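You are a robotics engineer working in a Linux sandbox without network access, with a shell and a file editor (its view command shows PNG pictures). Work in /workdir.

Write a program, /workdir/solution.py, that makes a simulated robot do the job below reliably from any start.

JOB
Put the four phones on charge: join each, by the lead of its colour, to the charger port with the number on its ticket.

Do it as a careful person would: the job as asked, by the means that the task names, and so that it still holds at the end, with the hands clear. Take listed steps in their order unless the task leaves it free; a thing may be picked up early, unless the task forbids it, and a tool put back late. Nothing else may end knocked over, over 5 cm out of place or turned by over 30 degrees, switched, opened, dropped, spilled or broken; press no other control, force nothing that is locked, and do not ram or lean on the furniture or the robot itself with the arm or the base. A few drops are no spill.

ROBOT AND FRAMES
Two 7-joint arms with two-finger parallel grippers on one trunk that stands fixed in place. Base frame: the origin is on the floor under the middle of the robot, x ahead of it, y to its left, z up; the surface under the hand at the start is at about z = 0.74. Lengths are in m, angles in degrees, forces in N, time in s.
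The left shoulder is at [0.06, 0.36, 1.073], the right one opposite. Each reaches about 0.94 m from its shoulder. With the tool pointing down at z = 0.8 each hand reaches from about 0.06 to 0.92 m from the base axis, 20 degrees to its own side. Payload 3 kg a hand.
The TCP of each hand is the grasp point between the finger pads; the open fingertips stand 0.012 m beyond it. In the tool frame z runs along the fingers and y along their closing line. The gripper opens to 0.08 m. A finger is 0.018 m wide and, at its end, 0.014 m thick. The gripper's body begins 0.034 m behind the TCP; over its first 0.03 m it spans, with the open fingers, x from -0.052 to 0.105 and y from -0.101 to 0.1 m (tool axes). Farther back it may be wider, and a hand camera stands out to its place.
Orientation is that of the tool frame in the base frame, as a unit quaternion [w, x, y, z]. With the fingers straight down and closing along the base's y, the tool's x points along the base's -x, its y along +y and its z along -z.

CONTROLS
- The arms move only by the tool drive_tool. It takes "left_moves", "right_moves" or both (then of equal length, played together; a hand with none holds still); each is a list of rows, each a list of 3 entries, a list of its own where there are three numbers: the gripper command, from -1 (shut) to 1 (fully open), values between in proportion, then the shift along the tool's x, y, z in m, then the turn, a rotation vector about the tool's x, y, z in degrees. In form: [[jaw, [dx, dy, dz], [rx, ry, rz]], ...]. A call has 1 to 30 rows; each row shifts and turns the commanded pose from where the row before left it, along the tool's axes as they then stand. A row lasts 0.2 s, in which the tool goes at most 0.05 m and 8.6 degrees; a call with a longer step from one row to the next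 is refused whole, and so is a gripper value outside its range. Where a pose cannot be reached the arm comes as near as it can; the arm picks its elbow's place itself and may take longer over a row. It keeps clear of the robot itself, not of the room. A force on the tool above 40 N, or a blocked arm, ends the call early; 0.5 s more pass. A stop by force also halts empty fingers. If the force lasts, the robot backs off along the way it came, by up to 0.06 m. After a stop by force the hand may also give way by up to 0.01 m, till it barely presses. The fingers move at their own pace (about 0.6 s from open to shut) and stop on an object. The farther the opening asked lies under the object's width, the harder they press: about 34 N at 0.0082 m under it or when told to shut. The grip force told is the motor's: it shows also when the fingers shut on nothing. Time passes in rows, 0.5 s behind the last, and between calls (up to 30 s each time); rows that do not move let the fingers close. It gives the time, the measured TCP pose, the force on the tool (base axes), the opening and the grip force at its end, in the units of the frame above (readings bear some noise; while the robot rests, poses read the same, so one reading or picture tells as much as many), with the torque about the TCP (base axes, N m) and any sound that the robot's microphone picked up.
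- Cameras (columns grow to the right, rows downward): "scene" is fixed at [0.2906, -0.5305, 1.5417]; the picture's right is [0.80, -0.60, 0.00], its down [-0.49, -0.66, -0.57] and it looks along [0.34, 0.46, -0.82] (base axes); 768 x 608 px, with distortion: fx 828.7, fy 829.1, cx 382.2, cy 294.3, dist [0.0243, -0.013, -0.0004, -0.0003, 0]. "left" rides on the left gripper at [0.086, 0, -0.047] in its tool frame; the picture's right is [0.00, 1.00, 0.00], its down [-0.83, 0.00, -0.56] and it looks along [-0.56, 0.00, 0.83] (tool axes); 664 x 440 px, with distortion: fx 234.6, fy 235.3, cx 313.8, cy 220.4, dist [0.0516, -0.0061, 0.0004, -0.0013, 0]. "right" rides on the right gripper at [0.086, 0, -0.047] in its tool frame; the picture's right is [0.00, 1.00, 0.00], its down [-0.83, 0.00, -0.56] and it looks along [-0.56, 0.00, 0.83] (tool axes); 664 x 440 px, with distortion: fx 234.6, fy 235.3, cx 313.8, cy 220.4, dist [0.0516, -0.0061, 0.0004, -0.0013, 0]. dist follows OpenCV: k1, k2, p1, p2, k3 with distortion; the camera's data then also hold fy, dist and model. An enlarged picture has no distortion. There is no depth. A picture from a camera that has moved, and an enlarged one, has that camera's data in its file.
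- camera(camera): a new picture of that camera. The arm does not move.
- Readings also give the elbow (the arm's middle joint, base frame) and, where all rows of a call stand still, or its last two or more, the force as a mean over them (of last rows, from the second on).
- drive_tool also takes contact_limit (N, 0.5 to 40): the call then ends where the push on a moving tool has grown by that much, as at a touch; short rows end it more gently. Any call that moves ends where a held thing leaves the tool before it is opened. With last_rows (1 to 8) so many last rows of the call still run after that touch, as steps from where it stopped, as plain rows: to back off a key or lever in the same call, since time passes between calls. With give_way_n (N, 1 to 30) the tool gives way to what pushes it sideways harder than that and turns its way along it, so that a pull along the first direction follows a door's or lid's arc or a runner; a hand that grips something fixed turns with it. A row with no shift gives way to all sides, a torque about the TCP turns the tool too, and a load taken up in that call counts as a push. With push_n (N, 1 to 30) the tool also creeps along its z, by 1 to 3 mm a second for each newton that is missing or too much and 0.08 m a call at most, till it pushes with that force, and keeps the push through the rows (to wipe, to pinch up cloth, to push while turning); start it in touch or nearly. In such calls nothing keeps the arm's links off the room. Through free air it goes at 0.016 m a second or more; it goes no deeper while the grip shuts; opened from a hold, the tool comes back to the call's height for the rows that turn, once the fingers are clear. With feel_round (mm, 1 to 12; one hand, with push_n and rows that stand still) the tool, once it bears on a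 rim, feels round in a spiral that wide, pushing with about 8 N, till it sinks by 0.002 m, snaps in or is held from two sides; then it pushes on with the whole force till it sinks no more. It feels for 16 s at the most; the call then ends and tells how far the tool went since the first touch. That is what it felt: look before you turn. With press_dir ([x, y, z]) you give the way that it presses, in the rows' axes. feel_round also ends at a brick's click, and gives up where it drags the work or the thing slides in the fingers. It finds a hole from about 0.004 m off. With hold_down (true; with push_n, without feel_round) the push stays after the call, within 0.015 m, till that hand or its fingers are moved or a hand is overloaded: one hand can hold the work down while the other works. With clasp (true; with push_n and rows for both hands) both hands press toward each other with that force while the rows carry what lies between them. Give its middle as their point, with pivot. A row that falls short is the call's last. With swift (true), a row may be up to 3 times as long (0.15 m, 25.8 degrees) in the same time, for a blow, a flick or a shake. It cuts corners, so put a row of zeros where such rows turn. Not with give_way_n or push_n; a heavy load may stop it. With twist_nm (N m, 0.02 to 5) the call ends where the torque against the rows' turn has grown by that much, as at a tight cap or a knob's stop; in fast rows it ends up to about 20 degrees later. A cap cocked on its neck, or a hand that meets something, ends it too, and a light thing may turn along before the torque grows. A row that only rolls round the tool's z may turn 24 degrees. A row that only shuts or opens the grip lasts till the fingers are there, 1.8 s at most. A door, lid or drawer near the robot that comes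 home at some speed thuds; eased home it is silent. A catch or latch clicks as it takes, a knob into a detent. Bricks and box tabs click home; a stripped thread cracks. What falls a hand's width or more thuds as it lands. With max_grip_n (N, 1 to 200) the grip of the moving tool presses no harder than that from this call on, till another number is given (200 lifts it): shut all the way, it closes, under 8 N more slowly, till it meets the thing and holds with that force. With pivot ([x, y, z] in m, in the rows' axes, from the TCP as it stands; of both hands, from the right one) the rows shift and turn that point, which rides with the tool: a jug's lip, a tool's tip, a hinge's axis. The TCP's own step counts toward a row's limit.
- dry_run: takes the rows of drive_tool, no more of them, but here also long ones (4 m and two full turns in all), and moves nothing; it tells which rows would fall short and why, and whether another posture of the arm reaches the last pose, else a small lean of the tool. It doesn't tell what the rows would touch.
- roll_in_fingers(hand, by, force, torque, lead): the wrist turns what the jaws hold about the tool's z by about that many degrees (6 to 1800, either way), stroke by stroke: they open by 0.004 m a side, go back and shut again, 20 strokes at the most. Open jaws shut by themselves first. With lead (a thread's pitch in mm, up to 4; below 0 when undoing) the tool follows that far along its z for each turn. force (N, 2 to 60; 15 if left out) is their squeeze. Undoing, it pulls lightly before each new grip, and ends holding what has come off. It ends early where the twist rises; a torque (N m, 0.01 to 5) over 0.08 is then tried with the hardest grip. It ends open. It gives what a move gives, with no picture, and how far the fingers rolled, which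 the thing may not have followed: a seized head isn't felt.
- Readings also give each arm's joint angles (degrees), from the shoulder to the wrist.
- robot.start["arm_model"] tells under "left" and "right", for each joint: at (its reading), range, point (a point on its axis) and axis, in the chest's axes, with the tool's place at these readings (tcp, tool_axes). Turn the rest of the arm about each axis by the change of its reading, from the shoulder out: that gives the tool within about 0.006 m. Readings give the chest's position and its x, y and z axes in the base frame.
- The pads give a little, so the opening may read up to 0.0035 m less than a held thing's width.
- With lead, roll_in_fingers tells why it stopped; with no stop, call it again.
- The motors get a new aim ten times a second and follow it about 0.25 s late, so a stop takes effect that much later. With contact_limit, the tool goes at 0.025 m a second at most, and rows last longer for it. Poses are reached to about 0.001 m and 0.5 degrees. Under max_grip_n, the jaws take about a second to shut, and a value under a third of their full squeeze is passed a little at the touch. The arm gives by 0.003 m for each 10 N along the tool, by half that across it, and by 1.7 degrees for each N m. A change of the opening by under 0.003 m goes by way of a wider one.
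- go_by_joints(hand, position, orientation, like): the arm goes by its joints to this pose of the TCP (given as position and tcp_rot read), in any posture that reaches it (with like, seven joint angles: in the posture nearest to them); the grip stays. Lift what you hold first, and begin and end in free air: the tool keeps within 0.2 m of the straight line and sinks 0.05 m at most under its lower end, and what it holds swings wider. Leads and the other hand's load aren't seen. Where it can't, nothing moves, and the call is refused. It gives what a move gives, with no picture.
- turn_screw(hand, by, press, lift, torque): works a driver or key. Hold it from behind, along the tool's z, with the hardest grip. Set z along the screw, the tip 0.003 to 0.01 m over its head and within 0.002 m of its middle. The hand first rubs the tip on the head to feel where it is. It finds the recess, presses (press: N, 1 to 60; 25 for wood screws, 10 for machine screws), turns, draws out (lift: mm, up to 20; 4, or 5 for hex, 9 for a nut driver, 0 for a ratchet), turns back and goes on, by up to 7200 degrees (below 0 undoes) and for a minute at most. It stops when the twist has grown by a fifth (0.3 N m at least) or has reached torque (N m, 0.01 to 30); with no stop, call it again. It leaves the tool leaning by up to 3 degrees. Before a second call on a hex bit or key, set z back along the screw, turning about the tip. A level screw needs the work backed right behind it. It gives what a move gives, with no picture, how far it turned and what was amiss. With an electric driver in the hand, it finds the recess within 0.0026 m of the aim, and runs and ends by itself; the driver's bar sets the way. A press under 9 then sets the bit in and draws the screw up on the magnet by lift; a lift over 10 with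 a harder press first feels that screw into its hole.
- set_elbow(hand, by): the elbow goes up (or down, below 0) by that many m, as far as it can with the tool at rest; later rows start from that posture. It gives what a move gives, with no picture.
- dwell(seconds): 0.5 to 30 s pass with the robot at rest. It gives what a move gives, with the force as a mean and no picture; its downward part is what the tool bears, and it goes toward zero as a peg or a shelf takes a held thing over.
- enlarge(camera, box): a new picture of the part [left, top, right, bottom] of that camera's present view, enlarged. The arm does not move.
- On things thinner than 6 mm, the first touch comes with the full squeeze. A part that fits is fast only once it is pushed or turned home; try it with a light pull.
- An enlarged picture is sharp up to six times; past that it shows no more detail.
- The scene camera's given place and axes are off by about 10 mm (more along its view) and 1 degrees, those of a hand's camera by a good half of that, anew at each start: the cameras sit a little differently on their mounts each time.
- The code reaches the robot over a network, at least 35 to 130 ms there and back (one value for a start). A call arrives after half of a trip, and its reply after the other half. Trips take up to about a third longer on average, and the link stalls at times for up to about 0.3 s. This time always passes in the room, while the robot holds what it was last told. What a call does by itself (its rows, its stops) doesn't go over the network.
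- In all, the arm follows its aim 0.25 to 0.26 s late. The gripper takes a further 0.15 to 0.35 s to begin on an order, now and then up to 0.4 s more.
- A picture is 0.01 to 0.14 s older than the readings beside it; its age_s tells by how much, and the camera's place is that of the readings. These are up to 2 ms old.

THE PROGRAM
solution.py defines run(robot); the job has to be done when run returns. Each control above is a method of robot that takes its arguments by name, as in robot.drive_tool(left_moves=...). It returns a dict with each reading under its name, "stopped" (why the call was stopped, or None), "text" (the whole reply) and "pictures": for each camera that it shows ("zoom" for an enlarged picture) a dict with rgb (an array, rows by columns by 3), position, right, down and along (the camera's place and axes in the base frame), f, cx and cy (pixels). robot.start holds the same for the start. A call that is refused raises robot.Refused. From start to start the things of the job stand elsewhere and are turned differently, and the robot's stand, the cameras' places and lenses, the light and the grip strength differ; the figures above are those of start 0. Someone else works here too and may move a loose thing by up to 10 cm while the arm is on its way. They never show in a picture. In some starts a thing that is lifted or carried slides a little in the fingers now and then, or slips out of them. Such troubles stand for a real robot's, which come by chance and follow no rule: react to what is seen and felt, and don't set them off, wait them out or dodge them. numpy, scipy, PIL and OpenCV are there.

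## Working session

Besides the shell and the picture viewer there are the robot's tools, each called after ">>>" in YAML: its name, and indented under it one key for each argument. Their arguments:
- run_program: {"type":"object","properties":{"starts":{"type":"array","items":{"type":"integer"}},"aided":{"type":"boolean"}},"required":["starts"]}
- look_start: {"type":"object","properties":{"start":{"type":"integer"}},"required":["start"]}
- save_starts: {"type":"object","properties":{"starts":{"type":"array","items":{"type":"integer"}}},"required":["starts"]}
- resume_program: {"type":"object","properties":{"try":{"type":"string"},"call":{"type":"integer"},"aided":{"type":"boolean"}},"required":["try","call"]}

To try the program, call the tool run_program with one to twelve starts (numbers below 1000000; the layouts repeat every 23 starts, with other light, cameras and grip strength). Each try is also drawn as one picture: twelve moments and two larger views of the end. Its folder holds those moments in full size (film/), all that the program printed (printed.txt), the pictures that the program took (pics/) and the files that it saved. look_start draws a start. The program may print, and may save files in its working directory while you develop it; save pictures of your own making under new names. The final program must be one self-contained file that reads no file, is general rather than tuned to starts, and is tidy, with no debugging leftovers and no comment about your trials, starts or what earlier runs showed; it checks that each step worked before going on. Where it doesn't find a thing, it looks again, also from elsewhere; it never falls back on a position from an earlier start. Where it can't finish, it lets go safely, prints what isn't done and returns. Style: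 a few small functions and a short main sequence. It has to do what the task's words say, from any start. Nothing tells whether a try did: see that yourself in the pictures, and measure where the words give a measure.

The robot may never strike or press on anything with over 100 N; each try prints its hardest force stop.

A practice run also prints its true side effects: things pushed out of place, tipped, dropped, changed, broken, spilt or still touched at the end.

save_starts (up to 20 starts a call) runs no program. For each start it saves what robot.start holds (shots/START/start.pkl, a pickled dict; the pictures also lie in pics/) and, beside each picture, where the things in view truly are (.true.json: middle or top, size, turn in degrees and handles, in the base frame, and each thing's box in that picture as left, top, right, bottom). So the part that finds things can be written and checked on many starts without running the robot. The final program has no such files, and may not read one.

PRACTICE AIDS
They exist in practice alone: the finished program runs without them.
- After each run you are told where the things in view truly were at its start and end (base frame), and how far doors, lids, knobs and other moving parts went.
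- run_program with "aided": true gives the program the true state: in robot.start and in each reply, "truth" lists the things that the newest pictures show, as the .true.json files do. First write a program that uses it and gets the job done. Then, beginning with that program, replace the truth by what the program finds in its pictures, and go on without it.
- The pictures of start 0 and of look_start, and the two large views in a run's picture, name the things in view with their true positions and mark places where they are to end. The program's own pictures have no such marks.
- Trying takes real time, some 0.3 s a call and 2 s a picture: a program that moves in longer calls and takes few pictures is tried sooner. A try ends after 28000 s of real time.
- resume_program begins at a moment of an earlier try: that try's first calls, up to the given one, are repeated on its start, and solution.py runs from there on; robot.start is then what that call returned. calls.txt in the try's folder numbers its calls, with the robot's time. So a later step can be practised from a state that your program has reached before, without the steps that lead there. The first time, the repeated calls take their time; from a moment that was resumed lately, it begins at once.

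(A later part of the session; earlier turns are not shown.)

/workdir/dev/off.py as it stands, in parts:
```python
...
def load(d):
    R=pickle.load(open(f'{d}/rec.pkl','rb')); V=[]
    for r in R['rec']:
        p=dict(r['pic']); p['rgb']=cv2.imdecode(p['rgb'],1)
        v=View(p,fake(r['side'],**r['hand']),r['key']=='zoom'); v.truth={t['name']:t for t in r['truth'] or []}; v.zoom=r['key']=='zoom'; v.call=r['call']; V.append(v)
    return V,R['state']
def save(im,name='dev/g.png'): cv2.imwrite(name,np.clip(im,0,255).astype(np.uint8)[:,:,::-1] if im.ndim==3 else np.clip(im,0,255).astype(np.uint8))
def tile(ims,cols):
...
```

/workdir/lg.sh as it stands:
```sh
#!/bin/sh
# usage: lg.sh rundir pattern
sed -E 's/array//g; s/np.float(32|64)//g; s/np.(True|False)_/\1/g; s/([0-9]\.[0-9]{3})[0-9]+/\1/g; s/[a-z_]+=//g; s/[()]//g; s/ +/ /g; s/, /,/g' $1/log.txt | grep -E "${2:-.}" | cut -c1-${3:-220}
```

>>> run_program:
  starts: [0,1,2]
  aided: true

```text
start 0: the program ran to its end; ended at 1370 s after 951 calls; force stops 2, the hardest at 40 N; side effects: none; picture: runs/012_start0/film.png
truly, at the start (base frame, m): red charging lead middle [0.616, 0.138, 0.742]; wide red plug middle [0.699, 0.113, 0.744], turned -126.0 degrees; narrow red plug middle [0.665, 0.067, 0.744], turned -126.0 degrees; yellow charging lead middle [0.597, -0.253, 0.743]; wide yellow plug middle [0.691, -0.257, 0.745], turned -111.0 degrees; narrow yellow plug middle [0.656, -0.311, 0.744], turned -113.0 degrees; blue charging lead middle [0.56, 0.287, 0.741]; wide blue plug middle [0.647, 0.289, 0.744], turned -107.0 degrees; narrow blue plug middle [0.63, 0.236, 0.744], turned -107.0 degrees; green charging lead middle [0.594, -0.161, 0.743]; wide green plug middle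 [0.632, -0.088, 0.744], turned -53.0 degrees; narrow green plug middle [0.688, -0.13, 0.744], turned -56.0 degrees
truly, at the end (base frame, m): red charging lead middle [0.706, 0.119, 0.769]; wide red plug middle [0.746, -0.023, 0.786], turned -90.0 degrees; narrow red plug middle [0.747, 0.206, 0.786], turned -90.0 degrees; yellow charging lead middle [0.621, -0.032, 0.74]; wide yellow plug middle [0.528, -0.081, 0.613], turned 12.0 degrees; narrow yellow plug middle [0.745, 0.095, 0.785], turned -62.0 degrees; blue charging lead middle [0.688, -0.099, 0.779]; wide blue plug middle [0.747, 0.013, 0.786], turned -90.0 degrees; narrow blue plug middle [0.747, -0.183, 0.786], turned 90.0 degrees; green charging lead middle [0.543, -0.278, 0.63]; wide green plug middle [0.658, -0.281, 0.748], turned 174.0 degrees

start 1: the program ran to its end; ended at 451 s after 338 calls; force stops 0; side effects: none; picture: runs/012_start1/film.png
truly, at the start (base frame, m): red charging lead middle [0.616, -0.012, 0.743]; wide red plug middle [0.697, 0.021, 0.744], turned -87.0 degrees; narrow red plug middle [0.699, -0.035, 0.744], turned -87.0 degrees; yellow charging lead middle [0.561, -0.364, 0.741]; wide yellow plug middle [0.648, -0.359, 0.744], turned -107.0 degrees; narrow yellow plug middle [0.632, -0.413, 0.744], turned -106.0 degrees; blue charging lead middle [0.589, 0.124, 0.743]; wide blue plug middle [0.667, 0.164, 0.744], turned -83.0 degrees; narrow blue plug middle [0.673, 0.108, 0.745], turned -83.0 degrees; green charging lead middle [0.574, -0.212, 0.743]; wide green plug middle [0.665, -0.179, 0.744], turned -86.0 degrees; narrow green plug middle [0.653, -0.249, 0.744], turned -95.0 degrees
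truly, at the end (base frame, m): red charging lead middle [0.675, 0.04, 0.79]; wide red plug middle [0.745, -0.071, 0.787], turned -92.0 degrees; narrow red plug middle [0.747, 0.157, 0.786], turned -90.0 degrees; yellow charging lead middle [0.666, -0.104, 0.758]; wide yellow plug middle [0.647, -0.289, 0.747], turned -149.0 degrees; narrow yellow plug middle [0.747, 0.053, 0.786], turned -90.0 degrees; blue charging lead middle [0.624, -0.148, 0.752]; wide blue plug middle [0.648, 0.009, 0.749], turned -25.0 degrees; narrow blue plug middle [0.747, -0.233, 0.786], turned -90.0 degrees; green charging lead middle [0.662, -0.235, 0.756]; wide green plug middle [0.747, -0.144, 0.786], turned -90.0 degrees; narrow green plug middle [0.747, -0.337, 0.786], turned -90.0 degrees

start 2: the program ran to its end; ended at 1375 s after 999 calls; force stops 4, the hardest at 50 N; side effects: none; picture: runs/012_start2/film.png
truly, at the start (base frame, m): red charging lead middle [0.614, 0.051, 0.742]; wide red plug middle [0.7, 0.064, 0.744], turned -100.0 degrees; narrow red plug middle [0.69, 0.009, 0.744], turned -100.0 degrees; yellow charging lead middle [0.716, -0.379, 0.742]; wide yellow plug middle [0.803, -0.385, 0.744], turned -113.0 degrees; narrow yellow plug middle [0.781, -0.436, 0.744], turned -113.0 degrees; blue charging lead middle [0.644, 0.256, 0.742]; wide blue plug middle [0.719, 0.3, 0.744], turned -78.0 degrees; narrow blue plug middle [0.73, 0.245, 0.744], turned -78.0 degrees; green charging lead middle [0.614, -0.126, 0.742]; wide green plug middle [0.68, -0.07, 0.744], turned -68.0 degrees; narrow green plug middle [0.701, -0.122, 0.744], turned -68.0 degrees
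truly, at the end (base frame, m): red charging lead middle [0.689, 0.115, 0.771]; wide red plug middle [0.747, -0.022, 0.786], turned -90.0 degrees; narrow red plug middle [0.747, 0.207, 0.786], turned -90.0 degrees; yellow charging lead middle [0.688, -0.327, 0.751]; wide yellow plug middle [0.8, -0.385, 0.744], turned -106.0 degrees; narrow yellow plug middle [0.633, -0.262, 0.746], turned -27.0 degrees; blue charging lead middle [0.647, -0.103, 0.775]; wide blue plug middle [0.746, 0.013, 0.786], turned -86.0 degrees; narrow blue plug middle [0.657, -0.16, 0.75], turned -137.0 degrees; green charging lead middle [0.669, -0.271, 0.755]; wide green plug middle [0.712, -0.179, 0.744], turned -142.0 degrees; narrow green plug middle [0.744, -0.287, 0.784], turned -90.0 degrees
```

```bash
cd /workdir; ./lg.sh runs/012_start1 "survey|TROUBLE|TEXT|STOP|push|lay|END|seated|grasp" 170
```

```text
[64 93s p20] == survey red 0 ['wide',[0.696,0.021 ,0.744],3.0,0.15,'narrow',[ 0.699,-0.035 ,0.744],3.0,0.17]
[68 100s p21] grasp right Grasp0.0,[0.691,0.020,0.754 ],2.999,10,0,0.016,0.023,2.999,0.003,[-0.,-0.,-0.],[-0.003,0.010,10. ]
[85 122s p22] push [-13.272 0.911 0.733] [0.127 0.411 0.833] True [-1.6 -0.9 -0.3]
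[93 132s p24] == survey red 0 ['narrow',[ 0.696,-0.042,0.743],25.5,0.14]
[97 137s p25] grasp left Grasp0.0,[ 0.694,-0.043,0.754],24.0,10,0,0.012,0.019,24.0,0.003,[-0.,-0.,-0.],[-0.003,0.010,10. ]
[106 148s p25] TROUBLE the fingers came down on something
[113 156s p27] == survey red 1 ['narrow',[ 0.697,-0.041,0.743],24.0,0.19]
[117 162s p28] grasp left Grasp5.600,[ 0.684,-0.047,0.754],22.5,10,0,0.012,0.019,22.5,0.01,[-0.,-0.,-0.],[-0.010,0.012,10. ]
[130 182s p29] push [-11.446 -0.114 0.841] [ 1.853 -0.214 0.041] True [-0.4 0.4 -1.3]
[138 191s p31] == survey green 0 ['wide',[ 0.664,-0.179,0.743],6.0,0.17,'narrow',[ 0.653,-0.249,0.743],-6.0,0.2]
[142 196s p32] grasp right Grasp0.0,[ 0.659,-0.179,0.754 ],4.500,10,0,0.016,0.023,4.500,0.003,[-0.,-0.,-0.],[-0.003,0.010,10. ]
[155 215s p33] push [-13.979 0.379 0.785] [-0.079 0.479 0.785] True [-0.2 0.6 0.6]
[163 224s p35] == survey green 0 ['narrow',[ 0.655 ,-0.244,0.743],-24.0,0.21]
[167 230s p36] grasp right Grasp0.0,[ 0.651 ,-0.242,0.754 ],-27.0,10,0,0.012,0.019,-27.0,0.003,[-0.,0.,-0.],[-0.003,0.010,10. ]
[180 248s p37] push [-12.054 -0.056 0.165] [ 0.845 -0.156 0.165] True [-1.4 -0.1 -0.6]
[188 258s p39] == survey blue 0 ['wide',[0.670,0.157,0.744],48.0,0.16,'narrow',[0.682,0.084,0.744],55.5,0.18]
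[192 264s p40] grasp right Grasp8.570,[0.678,0.08 ,0.754],44.999,17,0,0.012,0.025,44.999,0.003,[-0.,-0.,-0.],[-0.003 ,0.012,17. ]
[205 286s p41] push [-11.485 -0.235 0.637] [ 1.014 -0.035 0.137] True [-1.1 0. 0. ]
[213 295s p43] == survey blue 0 ['wide',[0.647,0.061,0.744],103.5,0.45]
[217 301s p44] grasp right Grasp35.05,[0.640,0.012,0.753],42.0,10,0,0.004,0.015,42.0,0.047,[-0.005,-0.042,0. ],None
[224 312s p44] lay [ 0.659 -0.049 0.743]
[235 329s p46] == survey blue 1 []
[235 329s p46] TROUBLE no loose blue plug is to be seen
[241 334s p48] == survey blue 2 ['wide',[ 0.659,-0.027,0.744],61.5,0.32]
[245 340s p49] grasp right Grasp32.769,[ 0.639,-0.056,0.753],42.0,10,0,0.004,0.015,42.0,0.031,[-0.020,-0.036,0. ],None
[252 350s p49] lay [0.639 0.030 0.743]
[258 364s p49] TEXT ['left hand out of reach,approached as far as the arm can: row 11 row 11: the arm would meet the other arm; short by 0.03 m and 0.0 degrees']
[258 364s p49] TROUBLE the left arm did not get where it was sent None
[259 365s p49] TEXT ['left hand out of reach,approached as far as the arm can: row 1 row 1: the arm would meet the other arm; short by 0.017 m and 0.0 degrees']
[259 365s p49] TROUBLE the left arm did not get where it was sent None
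[265 372s p51] == survey yellow 0 ['wide',[ 0.648,-0.359,0.743],-16.5,0.21,'narrow',[ 0.632,-0.412,0.743],-15.0,0.26]
[269 377s p52] grasp right Grasp0.0,[ 0.628,-0.411,0.754 ],-16.499,10,0,0.012,0.019,-16.499,0.003,[-0.,0.,-0.],[-0.003,0.010,10. ]
[286 402s p54] push [-12.221 0.395 0.583] [-0.421 0.295 0.283] True [-1.2 -0.1 -1. ]
[289 407s p54] TEXT ['left hand out of reach,approached as far as the arm can: row 6 row 6: the arm would meet the other arm; short by 0.011 m and 0.0 degrees']
[289 407s p54] TROUBLE the left arm did not get where it was sent None
[290 409s p54] TEXT ['left hand out of reach,approached as far as the arm can: row 1 row 1: the arm would meet the other arm; short by 0.038 m and 0.0 degrees']
[290 409s p54] TROUBLE the left arm did not get where it was sent None
[291 410s p54] TEXT ['left hand out of reach,approached as far as the arm can: row 1 row 1: the arm would meet the other arm; short by 0.032 m and 0.0 degrees']
[291 410s p54] TROUBLE the left arm did not get where it was sent None
[292 410s p54] TEXT ['left hand out of reach,approached as far as the arm can: row 1 row 1: the arm would meet the other arm; short by 0.039 m and 0.0 degrees']
[292 410s p54] TROUBLE the left arm did not get where it was sent None
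[293 411s p54] TEXT ['left hand out of reach,approached as far as the arm can: row 1 row 1: the arm would meet the other arm; short by 0.033 m and 0.0 degrees']
[293 411s p54] TROUBLE the left arm did not get where it was sent None
[294 412s p54] TEXT ['left hand out of reach,approached as far as the arm can: row 1 row 1: the arm would meet the other arm; short by 0.028 m and 0.0 degrees']
[294 412s p54] TROUBLE the left arm did not get where it was sent None
[295 413s p54] TEXT ['left hand out of reach,approached as far as the arm can: row 1 row 1: the arm would meet the other arm; short by 0.037 m and 0.0 degrees']
[295 413s p54] TROUBLE the left arm did not get where it was sent None
[296 414s p54] TEXT ['left hand out of reach,approached as far as the arm can: row 1 row 1: the arm would meet the other arm; short by 0.031 m and 0.0 degrees']
[296 414s p54] TROUBLE the left arm did not get where it was sent None
[297 414s p54] TEXT ['left hand out of reach,approached as far as the arm can: row 1 row 1: the arm would meet the other arm; short by 0.039 m and 0.0 degrees']
[297 414s p54] TROUBLE the left arm did not get where it was sent None
[298 415s p54] TEXT ['left hand out of reach,approached as far as the arm can: row 1 row 1: the arm would meet the other arm; short by 0.033 m and 0.0 degrees']
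[298 415s p54] TROUBLE the left arm did not get where it was sent None
[299 416s p54] TEXT ['left hand out of reach,approached as far as the arm can: row 1 row 1: the arm would meet the other arm; short by 0.03 m and 0.0 degrees']
[299 416s p54] TROUBLE the left arm did not get where it was sent None
[300 417s p54] TEXT ['left hand out of reach,approached as far as the arm can: row 1 row 1: the arm would meet the other arm; short by 0.038 m and 0.0 degrees']
[300 417s p54] TROUBLE the left arm did not get where it was sent None
[301 417s p54] TEXT ['left hand out of reach,approached as far as the arm can: row 1 row 1: the arm would meet the other arm; short by 0.031 m and 0.0 degrees']
[301 417s p54] TROUBLE the left arm did not get where it was sent None
[302 418s p54] TEXT ['left hand out of reach,approached as far as the arm can: row 1 row 1: the arm would meet the other arm; short by 0.04 m and 0.0 degrees']
[302 418s p54] TROUBLE the left arm did not get where it was sent None
[303 419s p54] TEXT ['left hand out of reach,approached as far as the arm can: row 1 row 1: the arm would meet the other arm; short by 0.033 m and 0.0 degrees']
[303 419s p54] TROUBLE the left arm did not get where it was sent None
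[304 420s p54] TEXT ['left hand out of reach,approached as far as the arm can: row 1 row 1: the arm would meet the other arm; short by 0.03 m and 0.0 degrees']
[304 420s p54] TROUBLE the left arm did not get where it was sent None
[305 421s p54] TEXT ['left hand out of reach,approached as far as the arm can: row 1 row 1: the arm would meet the other arm; short by 0.037 m and 0.0 degrees']
[305 421s p54] TROUBLE the left arm did not get where it was sent None
[306 421s p54] TEXT ['left hand out of reach,approached as far as the arm can: row 1 row 1: the arm would meet the other arm; short by 0.031 m and 0.0 degrees']
[306 421s p54] TROUBLE the left arm did not get where it was sent None
[307 422s p54] TEXT ['left hand out of reach,approached as far as the arm can: row 1 row 1: the arm would meet the other arm; short by 0.04 m and 0.0 degrees']
[307 422s p54] TROUBLE the left arm did not get where it was sent None
[308 423s p54] TEXT ['left hand out of reach,approached as far as the arm can: row 1 row 1: the arm would meet the other arm; short by 0.034 m and 0.0 degrees']
[308 423s p54] TROUBLE the left arm did not get where it was sent None
[309 424s p54] TEXT ['left hand out of reach,approached as far as the arm can: row 1 row 1: the arm would meet the other arm; short by 0.03 m and 0.0 degrees']
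[309 424s p54] TROUBLE the left arm did not get where it was sent None
[310 425s p54] TEXT ['left hand out of reach,approached as far as the arm can: row 1 row 1: the arm would meet the other arm; short by 0.038 m and 0.0 degrees']
[310 425s p54] TROUBLE the left arm did not get where it was sent None
[311 425s p54] TEXT ['left hand out of reach,approached as far as the arm can: row 1 row 1: the arm would meet the other arm; short by 0.031 m and 0.0 degrees']
[311 425s p54] TROUBLE the left arm did not get where it was sent None
[312 426s p54] TEXT ['left hand out of reach,approached as far as the arm can: row 1 row 1: the arm would meet the other arm; short by 0.039 m and 0.0 degrees']
[312 426s p54] TROUBLE the left arm did not get where it was sent None
[313 427s p54] TEXT ['left hand out of reach,approached as far as the arm can: row 1 row 1: the arm would meet the other arm; short by 0.034 m and 0.0 degrees']
[313 427s p54] TROUBLE the left arm did not get where it was sent None
[314 428s p54] TEXT ['left hand out of reach,approached as far as the arm can: row 1 row 1: the arm would meet the other arm; short by 0.03 m and 0.0 degrees']
[314 428s p54] TROUBLE the left arm did not get where it was sent None
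[315 428s p54] TEXT ['left hand out of reach,approached as far as the arm can: row 1 row 1: the arm would meet the other arm; short by 0.038 m and 0.0 degrees']
[315 428s p54] TROUBLE the left arm did not get where it was sent None
[316 429s p54] TEXT ['left hand out of reach,approached as far as the arm can: row 1 row 1: the arm would meet the other arm; short by 0.031 m and 0.0 degrees']
[316 429s p54] TROUBLE the left arm did not get where it was sent None
[317 430s p54] TEXT ['left hand out of reach,approached as far as the arm can: row 1 row 1: the arm would meet the other arm; short by 0.04 m and 0.0 degrees']
[317 430s p54] TROUBLE the left arm did not get where it was sent None
[318 431s p54] TEXT ['left hand out of reach,approached as far as the arm can: row 1 row 1: the arm would meet the other arm; short by 0.034 m and 0.0 degrees']
[318 431s p54] TROUBLE the left arm did not get where it was sent None
[319 432s p54] TEXT ['left hand out of reach,approached as far as the arm can: row 1 row 1: the arm would meet the other arm; short by 0.031 m and 0.0 degrees']
[319 432s p54] TROUBLE the left arm did not get where it was sent None
[320 432s p54] TEXT ['left hand out of reach,approached as far as the arm can: row 1 row 1: the arm would meet the other arm; short by 0.038 m and 0.0 degrees']
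[320 432s p54] TROUBLE the left arm did not get where it was sent None
[321 433s p54] TEXT ['left hand out of reach,approached as far as the arm can: row 1 row 1: the arm would meet the other arm; short by 0.03 m and 0.0 degrees']
[321 433s p54] TROUBLE the left arm did not get where it was sent None
[322 434s p54] TEXT ['left hand out of reach,approached as far as the arm can: row 1 row 1: the arm would meet the other arm; short by 0.04 m and 0.0 degrees']
[322 434s p54] TROUBLE the left arm did not get where it was sent None
[323 435s p54] TEXT ['left hand out of reach,approached as far as the arm can: row 1 row 1: the arm would meet the other arm; short by 0.033 m and 0.0 degrees']
[323 435s p54] TROUBLE the left arm did not get where it was sent None
[324 436s p54] TEXT ['left hand out of reach,approached as far as the arm can: row 1 row 1: the arm would meet the other arm; short by 0.031 m and 0.0 degrees']
[324 436s p54] TROUBLE the left arm did not get where it was sent None
[325 436s p54] TEXT ['left hand out of reach,approached as far as the arm can: row 1 row 1: the arm would meet the other arm; short by 0.038 m and 0.0 degrees']
[325 436s p54] TROUBLE the left arm did not get where it was sent None
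[326 437s p54] TEXT ['left hand out of reach,approached as far as the arm can: row 1 row 1: the arm would meet the other arm; short by 0.03 m and 0.0 degrees']
[326 437s p54] TROUBLE the left arm did not get where it was sent None
[327 438s p54] TEXT ['left hand out of reach,approached as far as the arm can: row 1 row 1: the arm would meet the other arm; short by 0.04 m and 0.0 degrees']
[327 438s p54] TROUBLE the left arm did not get where it was sent None
[328 439s p54] TEXT ['left hand out of reach,approached as far as the arm can: row 1 row 1: the arm would meet the other arm; short by 0.034 m and 0.0 degrees']
[328 439s p54] TROUBLE the left arm did not get where it was sent None
[329 440s p54] TEXT ['left hand out of reach,approached as far as the arm can: row 1 row 1: the arm would meet the other arm; short by 0.03 m and 0.0 degrees']
[329 440s p54] TROUBLE the left arm did not get where it was sent None
[330 440s p54] TEXT ['left hand out of reach,approached as far as the arm can: row 1 row 1: the arm would meet the other arm; short by 0.038 m and 0.0 degrees']
[330 440s p54] TROUBLE the left arm did not get where it was sent None
[331 441s p54] TEXT ['left hand out of reach,approached as far as the arm can: row 1 row 1: the arm would meet the other arm; short by 0.031 m and 0.0 degrees']
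[331 441s p54] TROUBLE the left arm did not get where it was sent None
[332 442s p54] TEXT ['left hand out of reach,approached as far as the arm can: row 1 row 1: the arm would meet the other arm; short by 0.04 m and 0.0 degrees']
[332 442s p54] TROUBLE the left arm did not get where it was sent None
[333 443s p54] TEXT ['left hand out of reach,approached as far as the arm can: row 1 row 1: the arm would meet the other arm; short by 0.034 m and 0.0 degrees']
[333 443s p54] TROUBLE the left arm did not get where it was sent None
[334 444s p54] TEXT ['left hand out of reach,approached as far as the arm can: row 1 row 1: the arm would meet the other arm; short by 0.031 m and 0.0 degrees']
[334 444s p54] TROUBLE the left arm did not get where it was sent None
[335 444s p54] TEXT ['left hand out of reach,approached as far as the arm can: row 1 row 1: the arm would meet the other arm; short by 0.037 m and 0.0 degrees']
[335 444s p54] TROUBLE the left arm did not get where it was sent None
[336 445s p54] TEXT ['left hand out of reach,approached as far as the arm can: row 1 row 1: the arm would meet the other arm; short by 0.03 m and 0.0 degrees']
[336 445s p54] TROUBLE the left arm did not get where it was sent None
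[336 445s p54] END 6 {'blue','wide','yellow','wide'}
```

```bash
cd /workdir && cat > lg.sh <<'E'
#!/bin/sh
# usage: lg.sh rundir pattern width
sed -E 's/array//g; s/np.float(32|64)//g; s/np.(True|False)_/\1/g; s/([0-9]\.[0-9]{3})[0-9]+/\1/g; s/[a-z_]+=//g; s/[()]//g; s/ +/ /g; s/, /,/g; s/ [0-9]+s p/ p/; s/\x27//g; s/\[ /[/g; s/ ,/,/g; s/\b0\././g' $1/log.txt | grep -E "${2:-.}" | grep -v "TEXT .*out of reach.*row 1 row" | uniq -f2 | cut -c1-${3:-160}
E
./lg.sh runs/012_start0 "survey|TROUBLE|TEXT|STOP|push|END|seated|grasp" 110 | head -120
```

```text
[64 p20] == survey red 0 [wide,[.699,.112,.744],-34.5,.13,narrow,[.666,.066,.744],-37.5,.15]
[68 p21] grasp left Grasp6.237,[.694,.115,.755 ],-24.000,10,0,.016,.029,-24.000,.003,[-.,.,-.],[-.003,.010,10.
[82 p22] push [-13.560 -.239 .435] [.039 -.839 .435] True [-1.8 . -.4]
[90 p24] == survey red 0 [narrow,[.664,.064,.744],-27.0,.15]
[94 p25] grasp left Grasp36.1,[.608,.072,.754],30.0,10,0,.004,.015,30.0,.054,[-.043,.007,. ],None
[112 p27] == survey red 1 [narrow,[.650,.096,.744],-51.0,.15]
[116 p28] grasp left Grasp36.865,[.598,.128,.754],.0,10,0,.004,.015,.0,.059,[-.037,.024,. ],None
[135 p30] == survey red 2 [narrow,[.658,.148,.744],-37.5,.16]
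[139 p31] grasp left Grasp43.8,[.57,.186,.754],48.0,10,0,.004,.015,48.0,.092,[-.038,.017,. ],None
[159 p33] == survey red 3 [narrow,[.560,.097,.744],-135.0,.23]
[163 p34] grasp left Grasp0.0,[.564,.101,.755 ],-135.0,10,0,.012,.019,-135.0,.003,[.,.,-.],[-.003,.010,10. ]
[178 p35] push [-11.867 -.099 .649] [-.367 -.099 .349] True [-1.1 .3 -.3]
[186 p37] == survey green 0 [wide,[.631,-.088,.743],37.5,.13,narrow,[.689,-.129,.743],34.5,.17]
[190 p38] grasp right Grasp0.0,[.627,-.091,.753],37.500,10,0,.016,.023,37.500,.003,[-.,-.,-.],[-.003,.010,10. 
[205 p39] push [-14.105 .302 1.002] [-.305 .402 .502] True [-3.3 . . ]
[213 p41] == survey green 0 [narrow,[.689,-.130,.743],39.0,.17]
[217 p42] grasp right Grasp2.333,[.685,-.134,.754],39.0,17,0,.012,.019,39.0,.003,[-.,-.,-.],[-.003,.012,17. ]
[235 p43] push [-11.854 -.104 .876] [.145 .095 .676] True [-1.1 .1 1.1]
[243 p45] == survey yellow 0 [wide,[.684,-.296,.743],-25.5,.36,narrow,[.657,-.311,.743],-18.0,.17]
[247 p46] grasp right Grasp15.933,[.644,-.307,.754],-18.0,17,0,.012,.019,-18.0,.01,[-.,.,-.],[-.009,.014,17. ]
[263 p47] push [-12.248 -.333 .420] [1.151 .566 .320] True [-.7 -1.2 .2]
[266 p47] TEXT [left hand out of reach,approached as far as the arm can: row 5 row 5: the arm would meet the o
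[266 p47] TROUBLE the left arm did not get where it was sent None
[276 p49] == survey blue 0 [wide,[.647,.288,.744],-18.0,.14,narrow,[.630,.235,.744],-18.0,.15]
[280 p50] grasp left Grasp0.0,[.642,.290,.755 ],-16.5,10,0,.016,.023,-16.5,.003,[-.,.,-.],[-.003,.010,10. ]
[294 p51] push [-13.843 .367 1.272] [.556 -.232 .572] True [-3.2 -.6 .1]
[302 p53] == survey blue 0 [narrow,[.631,.216,.744],16.5,.15]
[306 p54] grasp left Grasp25.0,[.626,.215,.755 ],15.0,10,0,.012,.019,15.0,.003,[-.,-.,-.],None
[325 p56] == survey blue 1 [narrow,[.657,.083,.744],-1.5,.21]
[329 p57] grasp right Grasp6.237,[.652,.087,.753],19.499,10,0,.012,.025,19.499,.003,[-.,-.,-.],[-.003,.010,10.
[350 p60] seen seated red wide 0 0
[350 p60] seen seated blue wide 0 0
[350 p60] == survey red 0 []
[350 p60] TROUBLE no loose red plug is to be seen
[356 p62] == survey red 1 []
[356 p62] TROUBLE no loose red plug is to be seen
[362 p64] == survey red 2 [wide,[.758,.006,.744],46.5,.51]
[369 p66] TROUBLE the fingers cant get at the wide red plug
[370 p66] TEXT [left hand out of reach,approached as far as the arm can: row 9 row 9: the arm would meet the o
[370 p66] TROUBLE the left arm did not get where it was sent None
[376 p68] seen seated green narrow .733 .733
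[376 p68] == survey red 4 []
[386 p71] TROUBLE the fingers cant get at the wide red plug
[392 p73] == survey blue 2 [wide,[.628,.039,.744],-180.0,.39,narrow,[.639,.039,.744],19.5,.22]
[396 p74] grasp left Grasp33.085,[.644,.070,.754],-126.0,10,0,.004,.015,-126.0,.033,[.006,.052,. ],None
[416 p76] == survey blue 3 [wide,[.679,-.061,.744],-165.0,.51,narrow,[.713,-.046,.744],33.0,.17]
[423 p78] grasp right Grasp4.0,[.67,-.050,.753],7.5,10,0,.012,.019,7.5,.003,[-.,-.,-.],[-.003,.010,10. ]
[432 p78] TROUBLE the fingers shut on something other than expected
[434 p78] TEXT [left hand out of reach,approached as far as the arm can: row 8 row 8: the arm would meet the o
[439 p80] seen seated green narrow .503 .503
[439 p80] seen seated yellow narrow .121 .121
[439 p80] == survey green 0 [narrow,[.707,-.039,.743],-4.5,.36]
[443 p81] grasp right Grasp195.8,[.660,-.215,.754],78.0,20,0,.004,.015,78.0,.212,[-.020,-.077,. ],None
[452 p81] TEXT [heard: pop]
[462 p83] == survey green 1 [narrow,[.702,-.047,.743],-15.0,.36]
[466 p84] grasp right Grasp64.375,[.542,-.094,.753],65.999,10,0,.004,.015,65.999,.176,[-.046,-.013,. ],None
[473 p84] TEXT [heard: pop]
[485 p86] seen seated green wide 0 0
[485 p86] == survey green 2 [wide,[.667,-.094,.743],-3.0,.18]
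[489 p87] grasp right Grasp25.0,[.658,-.098,.753],-7.499,10,0,.008,.015,-7.499,.003,[-.,.,-.],None
[506 p89] == survey green 3 [wide,[.648,-.141,.743],175.5,.52,narrow,[.66,-.141,.743],-16.5,.27]
[510 p90] grasp right Grasp25.0,[.654,-.140,.753],-18.0,10,0,.008,.015,-18.0,.003,[-.,.,-.],None
[528 p92] == survey green 4 [narrow,[.662,-.189,.743],-1.5,.29]
[532 p93] grasp right Grasp30.6,[.645,-.188,.753],-7.499,10,0,.008,.015,-7.499,.01,[-.,.,-.],None
[550 p95] == survey blue 4 [wide,[.697,-.034,.743],150.0,.47,narrow,[.709,-.039,.743],-16.5,.16]
[557 p97] grasp right Grasp5.600,[.697,-.044,.753],4.499,10,0,.012,.019,4.499,.01,[-.,-.,-.],[-.010,.012,10. ]
[570 p98] push [-12.346 -.218 .192] [2.153 .481 -.007] True [-1.3 .1 -.7]
[578 p100] == survey blue 0 []
[578 p100] TROUBLE no loose blue plug is to be seen
[584 p102] == survey blue 1 []
[584 p102] TROUBLE no loose blue plug is to be seen
[590 p104] == survey blue 2 [wide,[.755,-.020,.744],34.5,.53]
[597 p106] TROUBLE the fingers cant get at the wide blue plug
[598 p106] TEXT [left hand out of reach,approached as far as the arm can: row 9 row 9: the arm would meet the 
[598 p106] TROUBLE the left arm did not get where it was sent None
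[604 p108] == survey blue 4 []
[608 p109] TROUBLE the fingers cant get at the wide blue plug
[614 p111] == survey red 5 []
[618 p112] TROUBLE the fingers cant get at the wide red plug
[624 p114] == survey red 6 [wide,[.757,.013,.744],52.5,.51]
[631 p116] TROUBLE the fingers cant get at the wide red plug
[637 p118] == survey red 7 [wide,[.759,-.003,.744],43.5,.49]
[641 p119] TROUBLE the fingers cant get at the wide red plug
[642 p119] TEXT [left hand out of reach,approached as far as the arm can: row 9 row 9: the arm would meet the 
[642 p119] TROUBLE the left arm did not get where it was sent None
[649 p121] == survey green 5 [narrow,[.660,-.227,.743],3.0,.14]
[653 p122] grasp right Grasp27.333,[.656,-.230,.752],1.499,3,0,.008,.015,1.499,.003,[-.,-.,-.],None
[671 p124] == survey green 6 [wide,[.650,-.269,.743],168.0,.52,narrow,[.661,-.272,.743],-1.5,.3]
[675 p125] grasp right Grasp31.237,[.654,-.271,.753],10.500,10,0,.008,.021,10.500,.003,[-.,.,-.],None
[693 p127] == survey green 7 [narrow,[.662,-.310,.743],-1.5,.3]
[697 p128] grasp right Grasp29.733,[.649,-.309,.754],1.500,17,0,.008,.015,1.500,.006,[-.,-.,-.],None
[714 p130] == survey green 8 [narrow,[.658,-.272,.743],.0,.15]
[718 p131] grasp right Grasp31.237,[.653,-.270,.753],-9.0,10,0,.008,.021,-9.0,.003,[-.,-.,-.],None
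[724 p131] STOPPED stopped in row 1 right hand: the force on the tool passed its limit at 40 N the readings ar
[725 p131] TROUBLE the fingers shut on something other than expected
[732 p133] == survey green 9 [wide,[.648,-.271,.743],172.5,.51,narrow,[.663,-.274,.743],-4.5,.27]
[736 p134] grasp right Grasp27.333,[.654,-.271,.752],1.499,3,0,.008,.015,1.499,.003,[-.,-.,-.],None
[753 p136] == survey yellow 5 [narrow,[.755,.039,.744],21.0,.52]
[755 p136] TEXT [left hand out of reach,approached as far as the arm can: row 7 row 7: joint 1 at its end 1 is
[755 p136] TROUBLE the left arm did not get where it was sent None
[761 p138] == survey yellow 6 [narrow,[.755,.069,.744],43.5,.54]
[763 p138] TEXT [left hand out of reach,approached as far as the arm can: row 4 row 4: joint 1 at its end 1 is
[768 p140] grasp left Grasp55.765,[.651,-.042,.754],-12.0,10,0,.004,.015,-12.0,.185,[-.039,-.048,. ],None
[775 p140] TROUBLE the fingers came down on something
[782 p142] == survey yellow 7 [wide,[.758,.047,.744],37.5,.51,narrow,[.531,.017,.744],111.0,.44]
[786 p143] grasp left Grasp68.7,[.539,.001,.754],-90.0,10,0,.004,.015,-270.0,.018,[.017,-.039,. ],None
[793 p143] TROUBLE the fingers shut on something other than expected
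[800 p145] == survey yellow 8 []
[804 p146] grasp right Grasp31.237,[.548,-.078,.753],190.5,10,0,.008,.021,190.5,.003,[.,.,-.],None
[813 p146] TROUBLE the fingers shut on something other than expected
[820 p148] == survey yellow 9 [narrow,[.517,-.008,.744],124.5,.48]
[824 p149] grasp left Grasp37.0,[.529,-.024,.754],-96.0,10,0,.004,.015,-276.0,.02,[.021,-.037,. ],None
[833 p149] TROUBLE the fingers shut on something other than expected
[840 p151] == survey blue 5 [wide,[.716,-.060,.744],-138.0,.54]
[844 p152] grasp right Grasp187.0,[.670,-.134,.753],-12.0,10,0,.004,.015,-12.0,.14,[-.050,-.084,-. ],None
[848 p152] TROUBLE the fingers came down on something
[855 p154] == survey blue 6 [wide,[.758,-.088,.743],97.5,.54]
[857 p154] STOPPED stopped in row 5 right hand: the force on the tool passed its limit at 40 N the readings ar
[857 p154] TROUBLE the right arm did not get where it was sent stopped in row 5 right hand: the force on the t
[863 p156] == survey blue 7 [wide,[.756,-.020,.744],31.5,.53]
```

```bash
cd /workdir && cat > dev/pv.py <<'E'
import sys,pickle,cv2,numpy as np
# usage: pv.py rundir cols scale idx... (1-based picture numbers as in the log)
R=pickle.load(open(sys.argv[1]+'/rec.pkl','rb'))['rec']; cols=int(sys.argv[2]); sc=float(sys.argv[3]); ims=[]
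for k in map(int,sys.argv[4:]):
    r=R[k-1]; im=cv2.imdecode(r['pic']['rgb'],1)[::-1,::-1,::-1]
    if r['key']!='zoom': im=im[100:]
    im=cv2.resize(im,(int(664*sc),int(340*sc)) if r['key']!='zoom' else (int(340*sc*1.5),int(340*sc)),interpolation=cv2.INTER_AREA)
    cv2.putText(im,f"{k}{r['side'][0]}",(3,16),0,0.6,(255,255,255),2); ims.append(im)
h,w=int(340*sc),int(664*sc); M=np.zeros(((len(ims)+cols-1)//cols*h,cols*w,3),np.uint8)
for k,i in enumerate(ims): M[k//cols*h:k//cols*h+h,k%cols*w:k%cols*w+i.shape[1]]=i
cv2.imwrite('dev/g.png',M)
E
python dev/pv.py runs/012_start0 4 0.72 25 28 31 34 44 45 46 49 55 56 57 58 59 60 77 78 79 80 85 86
```

```text
(no output)
```

View /workdir/dev/g.png

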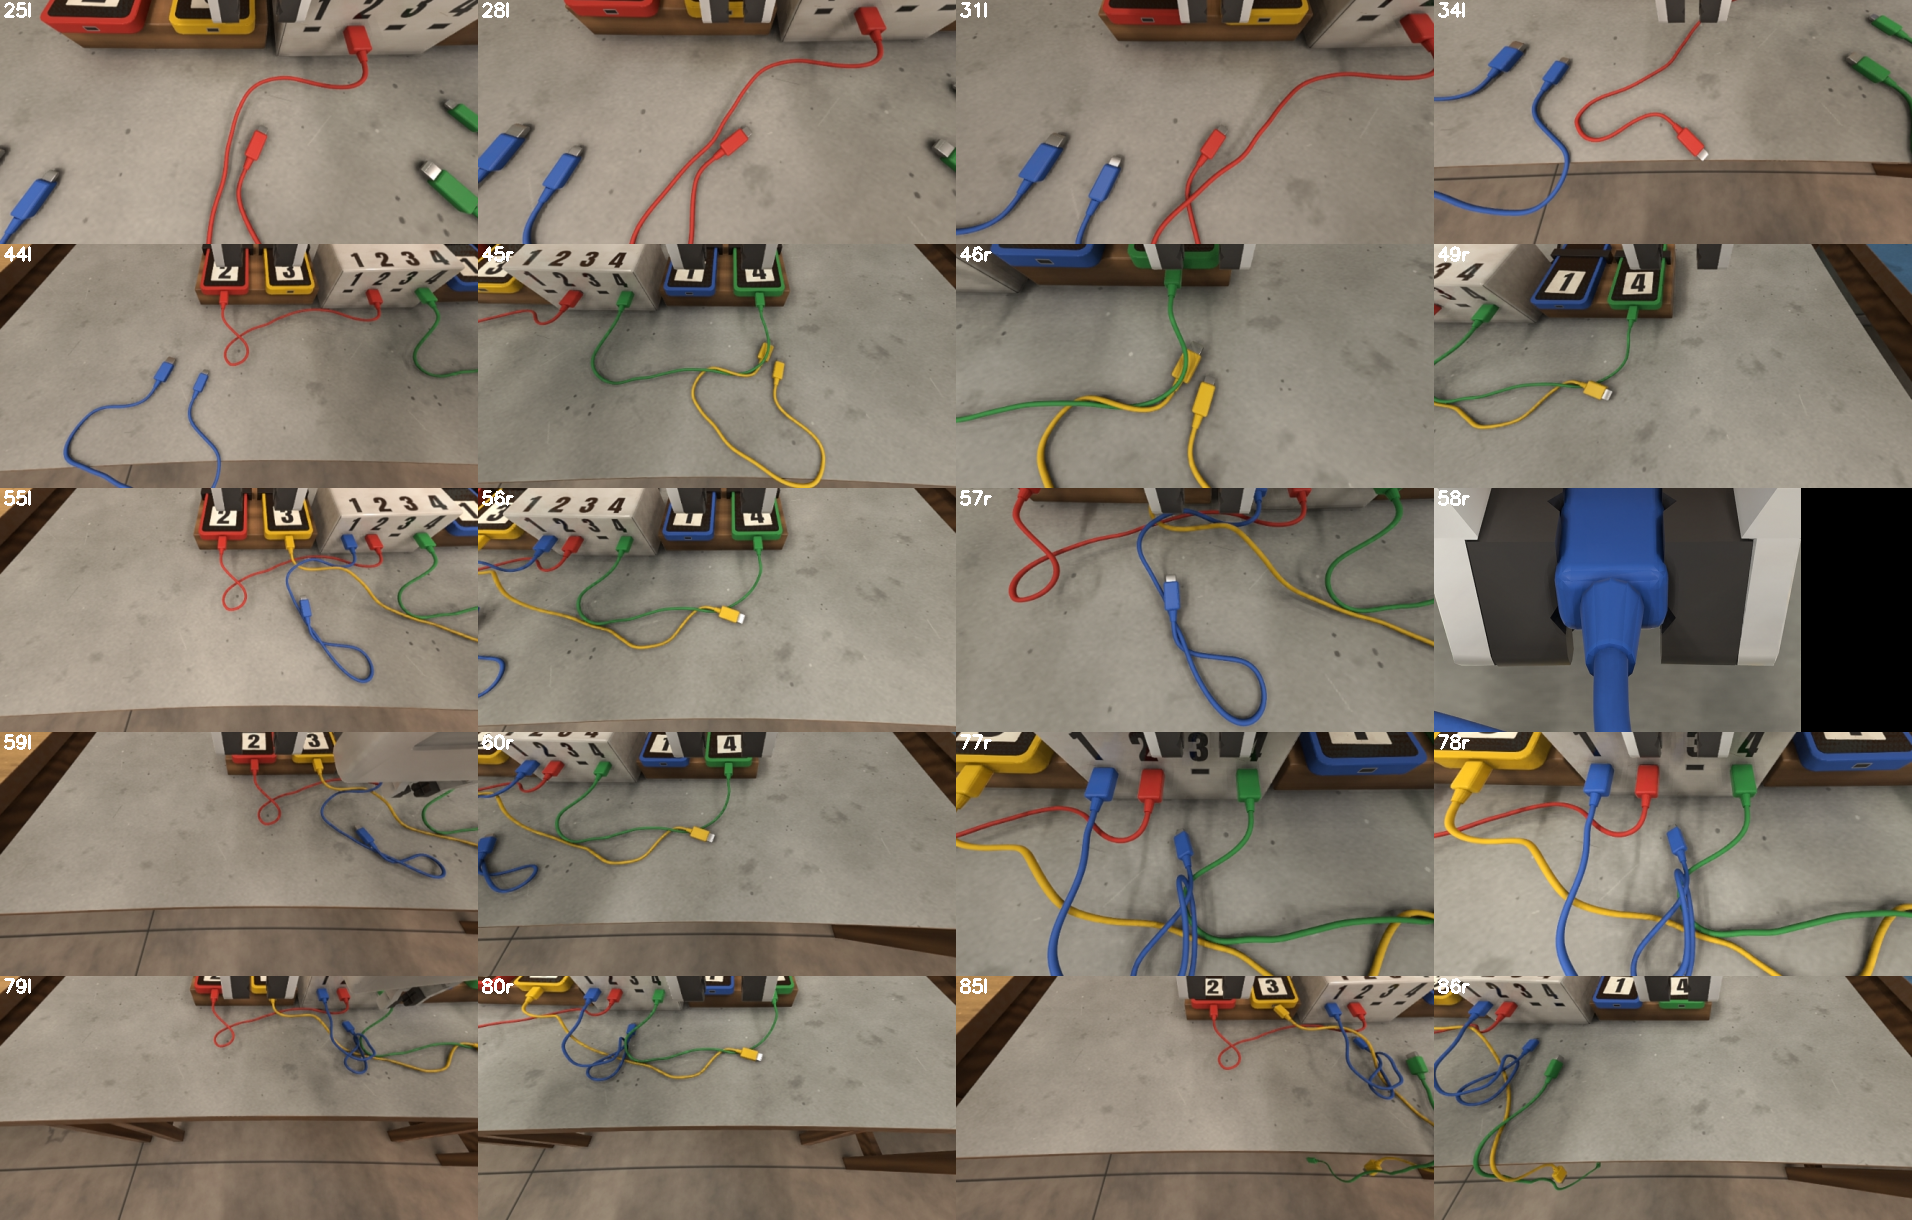

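```bash
cd /workdir && ./lg.sh runs/012_start2 "survey|TROUBLE|TEXT|STOP|push|END|seated|grasp" 120 | head -64; echo; ./lg.sh runs/012_start0 "hold" 150;  ./lg.sh runs/012_start1 "hold|down" 150
```

```text
[64 p20] == survey red 0 [wide,[.700,.063,.744],-12.0,.13,narrow,[.691,.008,.744],-10.5,.14]
[68 p21] grasp right Grasp0.0,[.695,.064,.754],-9.0,10,0,.016,.023,-9.0,.003,[-.,.,-.],[-.003,.010,10. ]
[82 p22] push [-13.677 .545 .953] [1.322 .845 .453] True [-.7 -.2 -1.2]
[90 p24] == survey red 0 [narrow,[.691,.008,.744],-12.0,.13]
[94 p25] grasp left Grasp0.0,[.686,.009,.755 ],-10.5,10,0,.012,.019,-10.5,.003,[-.,.,-.],[-.003,.010,10. ]
[106 p26] push [-11.560 .584 .457] [1.439 -.315 .157] True [-2.8 .5 .2]
[114 p28] == survey green 0 [wide,[.681,-.069,.744],19.5,.15,narrow,[.701,-.121,.744],21.0,.2]
[118 p29] grasp right Grasp0.0,[.675,-.071,.754],20.999,10,0,.016,.023,20.999,.003,[-.,-.,-.],[-.003,.010,10. ]
[131 p30] push [-13.588 .175 .555] [1.411 .475 .955] True [-1. .2 -.6]
[139 p32] == survey green 0 [narrow,[.701,-.121,.744],18.0,.2]
[143 p33] grasp right Grasp0.0,[.697,-.122,.754],18.0,10,0,.012,.019,18.0,.003,[-.,-.,-.],[-.003,.010,10. ]
[157 p34] push [-12.144 -.512 .518] [.056 -.212 .218] True [-1.9 .2 -.8]
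[165 p36] == survey blue 0 [wide,[.72,.300,.744],13.5,.14,narrow,[.732,.245,.744],12.0,.16]
[169 p37] grasp left Grasp8.570,[.713,.299,.755],4.440e-15,17,0,.016,.029,4.440e-15,.003,[-.,-.,-.],[-.003,.012,17. ]
[187 p38] push [-13.642 -.065 .319] [-.242 -.265 .319] True [-1.9 1.1 -.7]
[195 p40] == survey blue 0 []
[195 p40] TROUBLE no loose blue plug is to be seen
[201 p42] == survey blue 1 []
[201 p42] TROUBLE no loose blue plug is to be seen
[207 p44] == survey blue 2 [narrow,[.749,.221,.744],69.0,.31]
[211 p45] TROUBLE the fingers cant get at the narrow blue plug
[217 p47] == survey blue 3 [narrow,[.747,.217,.744],63.0,.43]
[221 p48] grasp left Grasp47.2,[.642,.153,.754],78.0,10,0,.004,.015,78.0,.128,[-.041,-.025,. ],None
[240 p50] seen seated green narrow .133 .133
[240 p50] == survey green 0 []
[240 p50] TROUBLE no loose green plug is to be seen
[246 p52] == survey green 1 []
[246 p52] TROUBLE no loose green plug is to be seen
[252 p54] == survey green 2 []
[256 p55] grasp right Grasp37.3,[.647,-.079,.753],42.0,10,0,.004,.015,-138.0,.022,[.022,.037,-. ],None
[276 p57] == survey green 3 []
[280 p58] grasp right Grasp37.195,[.668,-.313,.753],18.0,10,0,.004,.015,-162.0,.021,[.044,.004,. ],None
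[289 p58] TEXT [heard: pop]
[299 p60] == survey green 4 [narrow,[.711,-.195,.744],-21.0,.31]
[303 p61] grasp right Grasp46.45,[.652,-.138,.753],78.0,10,0,.004,.015,-102.0,.082,[-.031,.032,. ],None
[308 p61] TROUBLE the fingers came down on something
[315 p63] seen seated red wide 0 0
[315 p63] == survey red 0 []
[315 p63] TROUBLE no loose red plug is to be seen
[321 p65] == survey red 1 []
[321 p65] TROUBLE no loose red plug is to be seen
[327 p67] == survey red 2 []
[337 p70] TROUBLE the fingers cant get at the wide red plug
[338 p70] TEXT [left hand out of reach,approached as far as the arm can: row 11 row 11: the arm would meet the other arm
[338 p70] TROUBLE the left arm did not get where it was sent None
[344 p72] == survey red 4 [wide,[.754,-.035,.744],-64.5,.5]
[351 p74] TROUBLE the fingers cant get at the wide red plug
[357 p76] == survey blue 4 [narrow,[.623,.068,.744],42.0,.18]
[361 p77] grasp right Grasp5.600,[.615,.062,.754],46.499,10,0,.012,.019,46.499,.01,[-.,-.,-.],[-.010,.012,10. ]
[378 p78] push [-11.875 .377 .734] [.124 .177 -.665] True [.1 -.5 -.1]
[386 p80] == survey yellow 0 [wide,[.804,-.385,.744],-24.0,.19,narrow,[.782,-.436,.744],-24.0,.18]
[390 p81] TROUBLE the fingers cant get at the wide yellow plug
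[396 p83] == survey yellow 1 [wide,[.803,-.385,.744],-24.0,.19,narrow,[.782,-.437,.744],-25.5,.19]
[400 p84] TROUBLE the fingers cant get at the wide yellow plug
[406 p86] == survey yellow 2 [wide,[.793,-.380,.744],127.5,.53,narrow,[.782,-.436,.744],-22.5,.28]
[410 p87] TROUBLE the fingers cant get at the wide yellow plug
[416 p89] == survey yellow 3 [wide,[.804,-.385,.744],-22.5,.19,narrow,[.782,-.436,.744],-24.0,.16]
[420 p90] TROUBLE the fingers cant get at the wide yellow plug
[426 p92] seen seated blue narrow .227 .227
[426 p92] == survey blue 0 [narrow,[.745,-.191,.744],72.0,.43]
[430 p93] grasp right Grasp32.95,[.713,-.189,.753],12.000,10,0,.004,.015,12.000,.033,[-.043,.021,. ],None
[436 p93] TROUBLE the fingers shut on something other than expected
[443 p95] == survey blue 1 []
[443 p95] TROUBLE no loose blue plug is to be seen

[77 p22] hold [-3.075 11.337 9.713] from [-3.174 10.897 10. ] .025 TRUE,[-3.187,-.265,12.107],62,.0
[174 p35] hold [-3.611 9.157 10.972] from [-3.238 10.908 10. ] .399 TRUE,[-2.977,.485,10.602 ],62,-1.0
[199 p39] hold [-3.372 10.252 9.951] from [-3.238 10.908 10. ] .054 TRUE,[-4.715,-.412,10.568],62,.0
[229 p43] hold [-3.195 11.579 17.151] from [-3.035 12.333 17. ] .072 TRUE,[-2.01,-.445,11.218],56,.0
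[259 p47] hold [-9.626 14.887 17.069] from [-9.729 14.379 17. ] .032 TRUE,[-7.664,.138,13.600],55,.0
[289 p51] hold [-3.251 10.736 8.550] from [-3.238 10.908 10. ] .024 TRUE,[-3.202,.1,11.260],63,.0
[339 p58] hold [-4.375 3.523 4.199] from [-3.174 10.897 10. ] 6.896 TRUE,[.528,.197,-.672],77,.0
[567 p98] hold [-10.378 11.240 15.976] from [-10.132 12.124 10. ] .467 TRUE,[-7.43,.088,9.883],56,181.0
[72 p21] down [-1.023 -.033 -.249] [-.3 -.4 .6] [.2 .7 .2]
[77 p22] hold [-3.412 10.058 9.317] from [-3.238 10.908 10. ] .095 TRUE,[-4.415,-.032,10.233],62,.0
[106 p25] down [.444 .167 3.713] [2.6 1.2 18.5] [3.2 -.3 11.5]
[106 p25] TROUBLE the fingers came down on something
[121 p28] down [.064 .024 -.286] [-.3 .3 .6] [-.6 .1 .5]
[126 p29] hold [-9.970 12.801 8.640] from [-10.132 12.124 10. ] .078 TRUE,[-7.808,.344,12.936],65,.0
[146 p32] down [-.731 -.101 .050] [-.3 1. -.5] [-.1 -.7 1.1]
[151 p33] hold [-3.511 9.684 10.257] from [-3.238 10.908 10. ] .193 TRUE,[-3.928,-.447,10.183],62,.0
[171 p36] down [.329 .092 .350] [-.3 .4 -.2] [.7 .4 -.4]
[176 p37] hold [-3.356 10.451 11.007 ] from [-3.238 10.908 10. ] .038 TRUE,[-1.684,.159,10.071],62,-1.0
[196 p40] down [.414 -.203 -.275] [.7 -.4 .8] [-.5 .4 .5]
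[201 p41] hold [-3.194 11.354 17.546] from [-2.972 12.314 17. ] .122 TRUE,[-1.289,.313,11.047],55,.0
[221 p44] down [-.051 -.205 -.049] [-.2 .3 .5] [.3 .7 .4]
[249 p49] down [.048 -.205 .250] [.1 .8 1.3] [.7 -.4 .5]
[274 p52] down [-.625 .156 .150] [. .6 .2] [-.7 . .4]
[279 p53] hold [-5.65 7.466 29.616] from [-3.238 10.908 10. ] 14.32 TRUE,[-2.869,.282,10.74 ],62,.0
[282 p54] hold [-3.432 10.149 11.645] from [-3.238 10.908 10. ] .104 TRUE,[-2.535,-.474,10.742],62,.0
```

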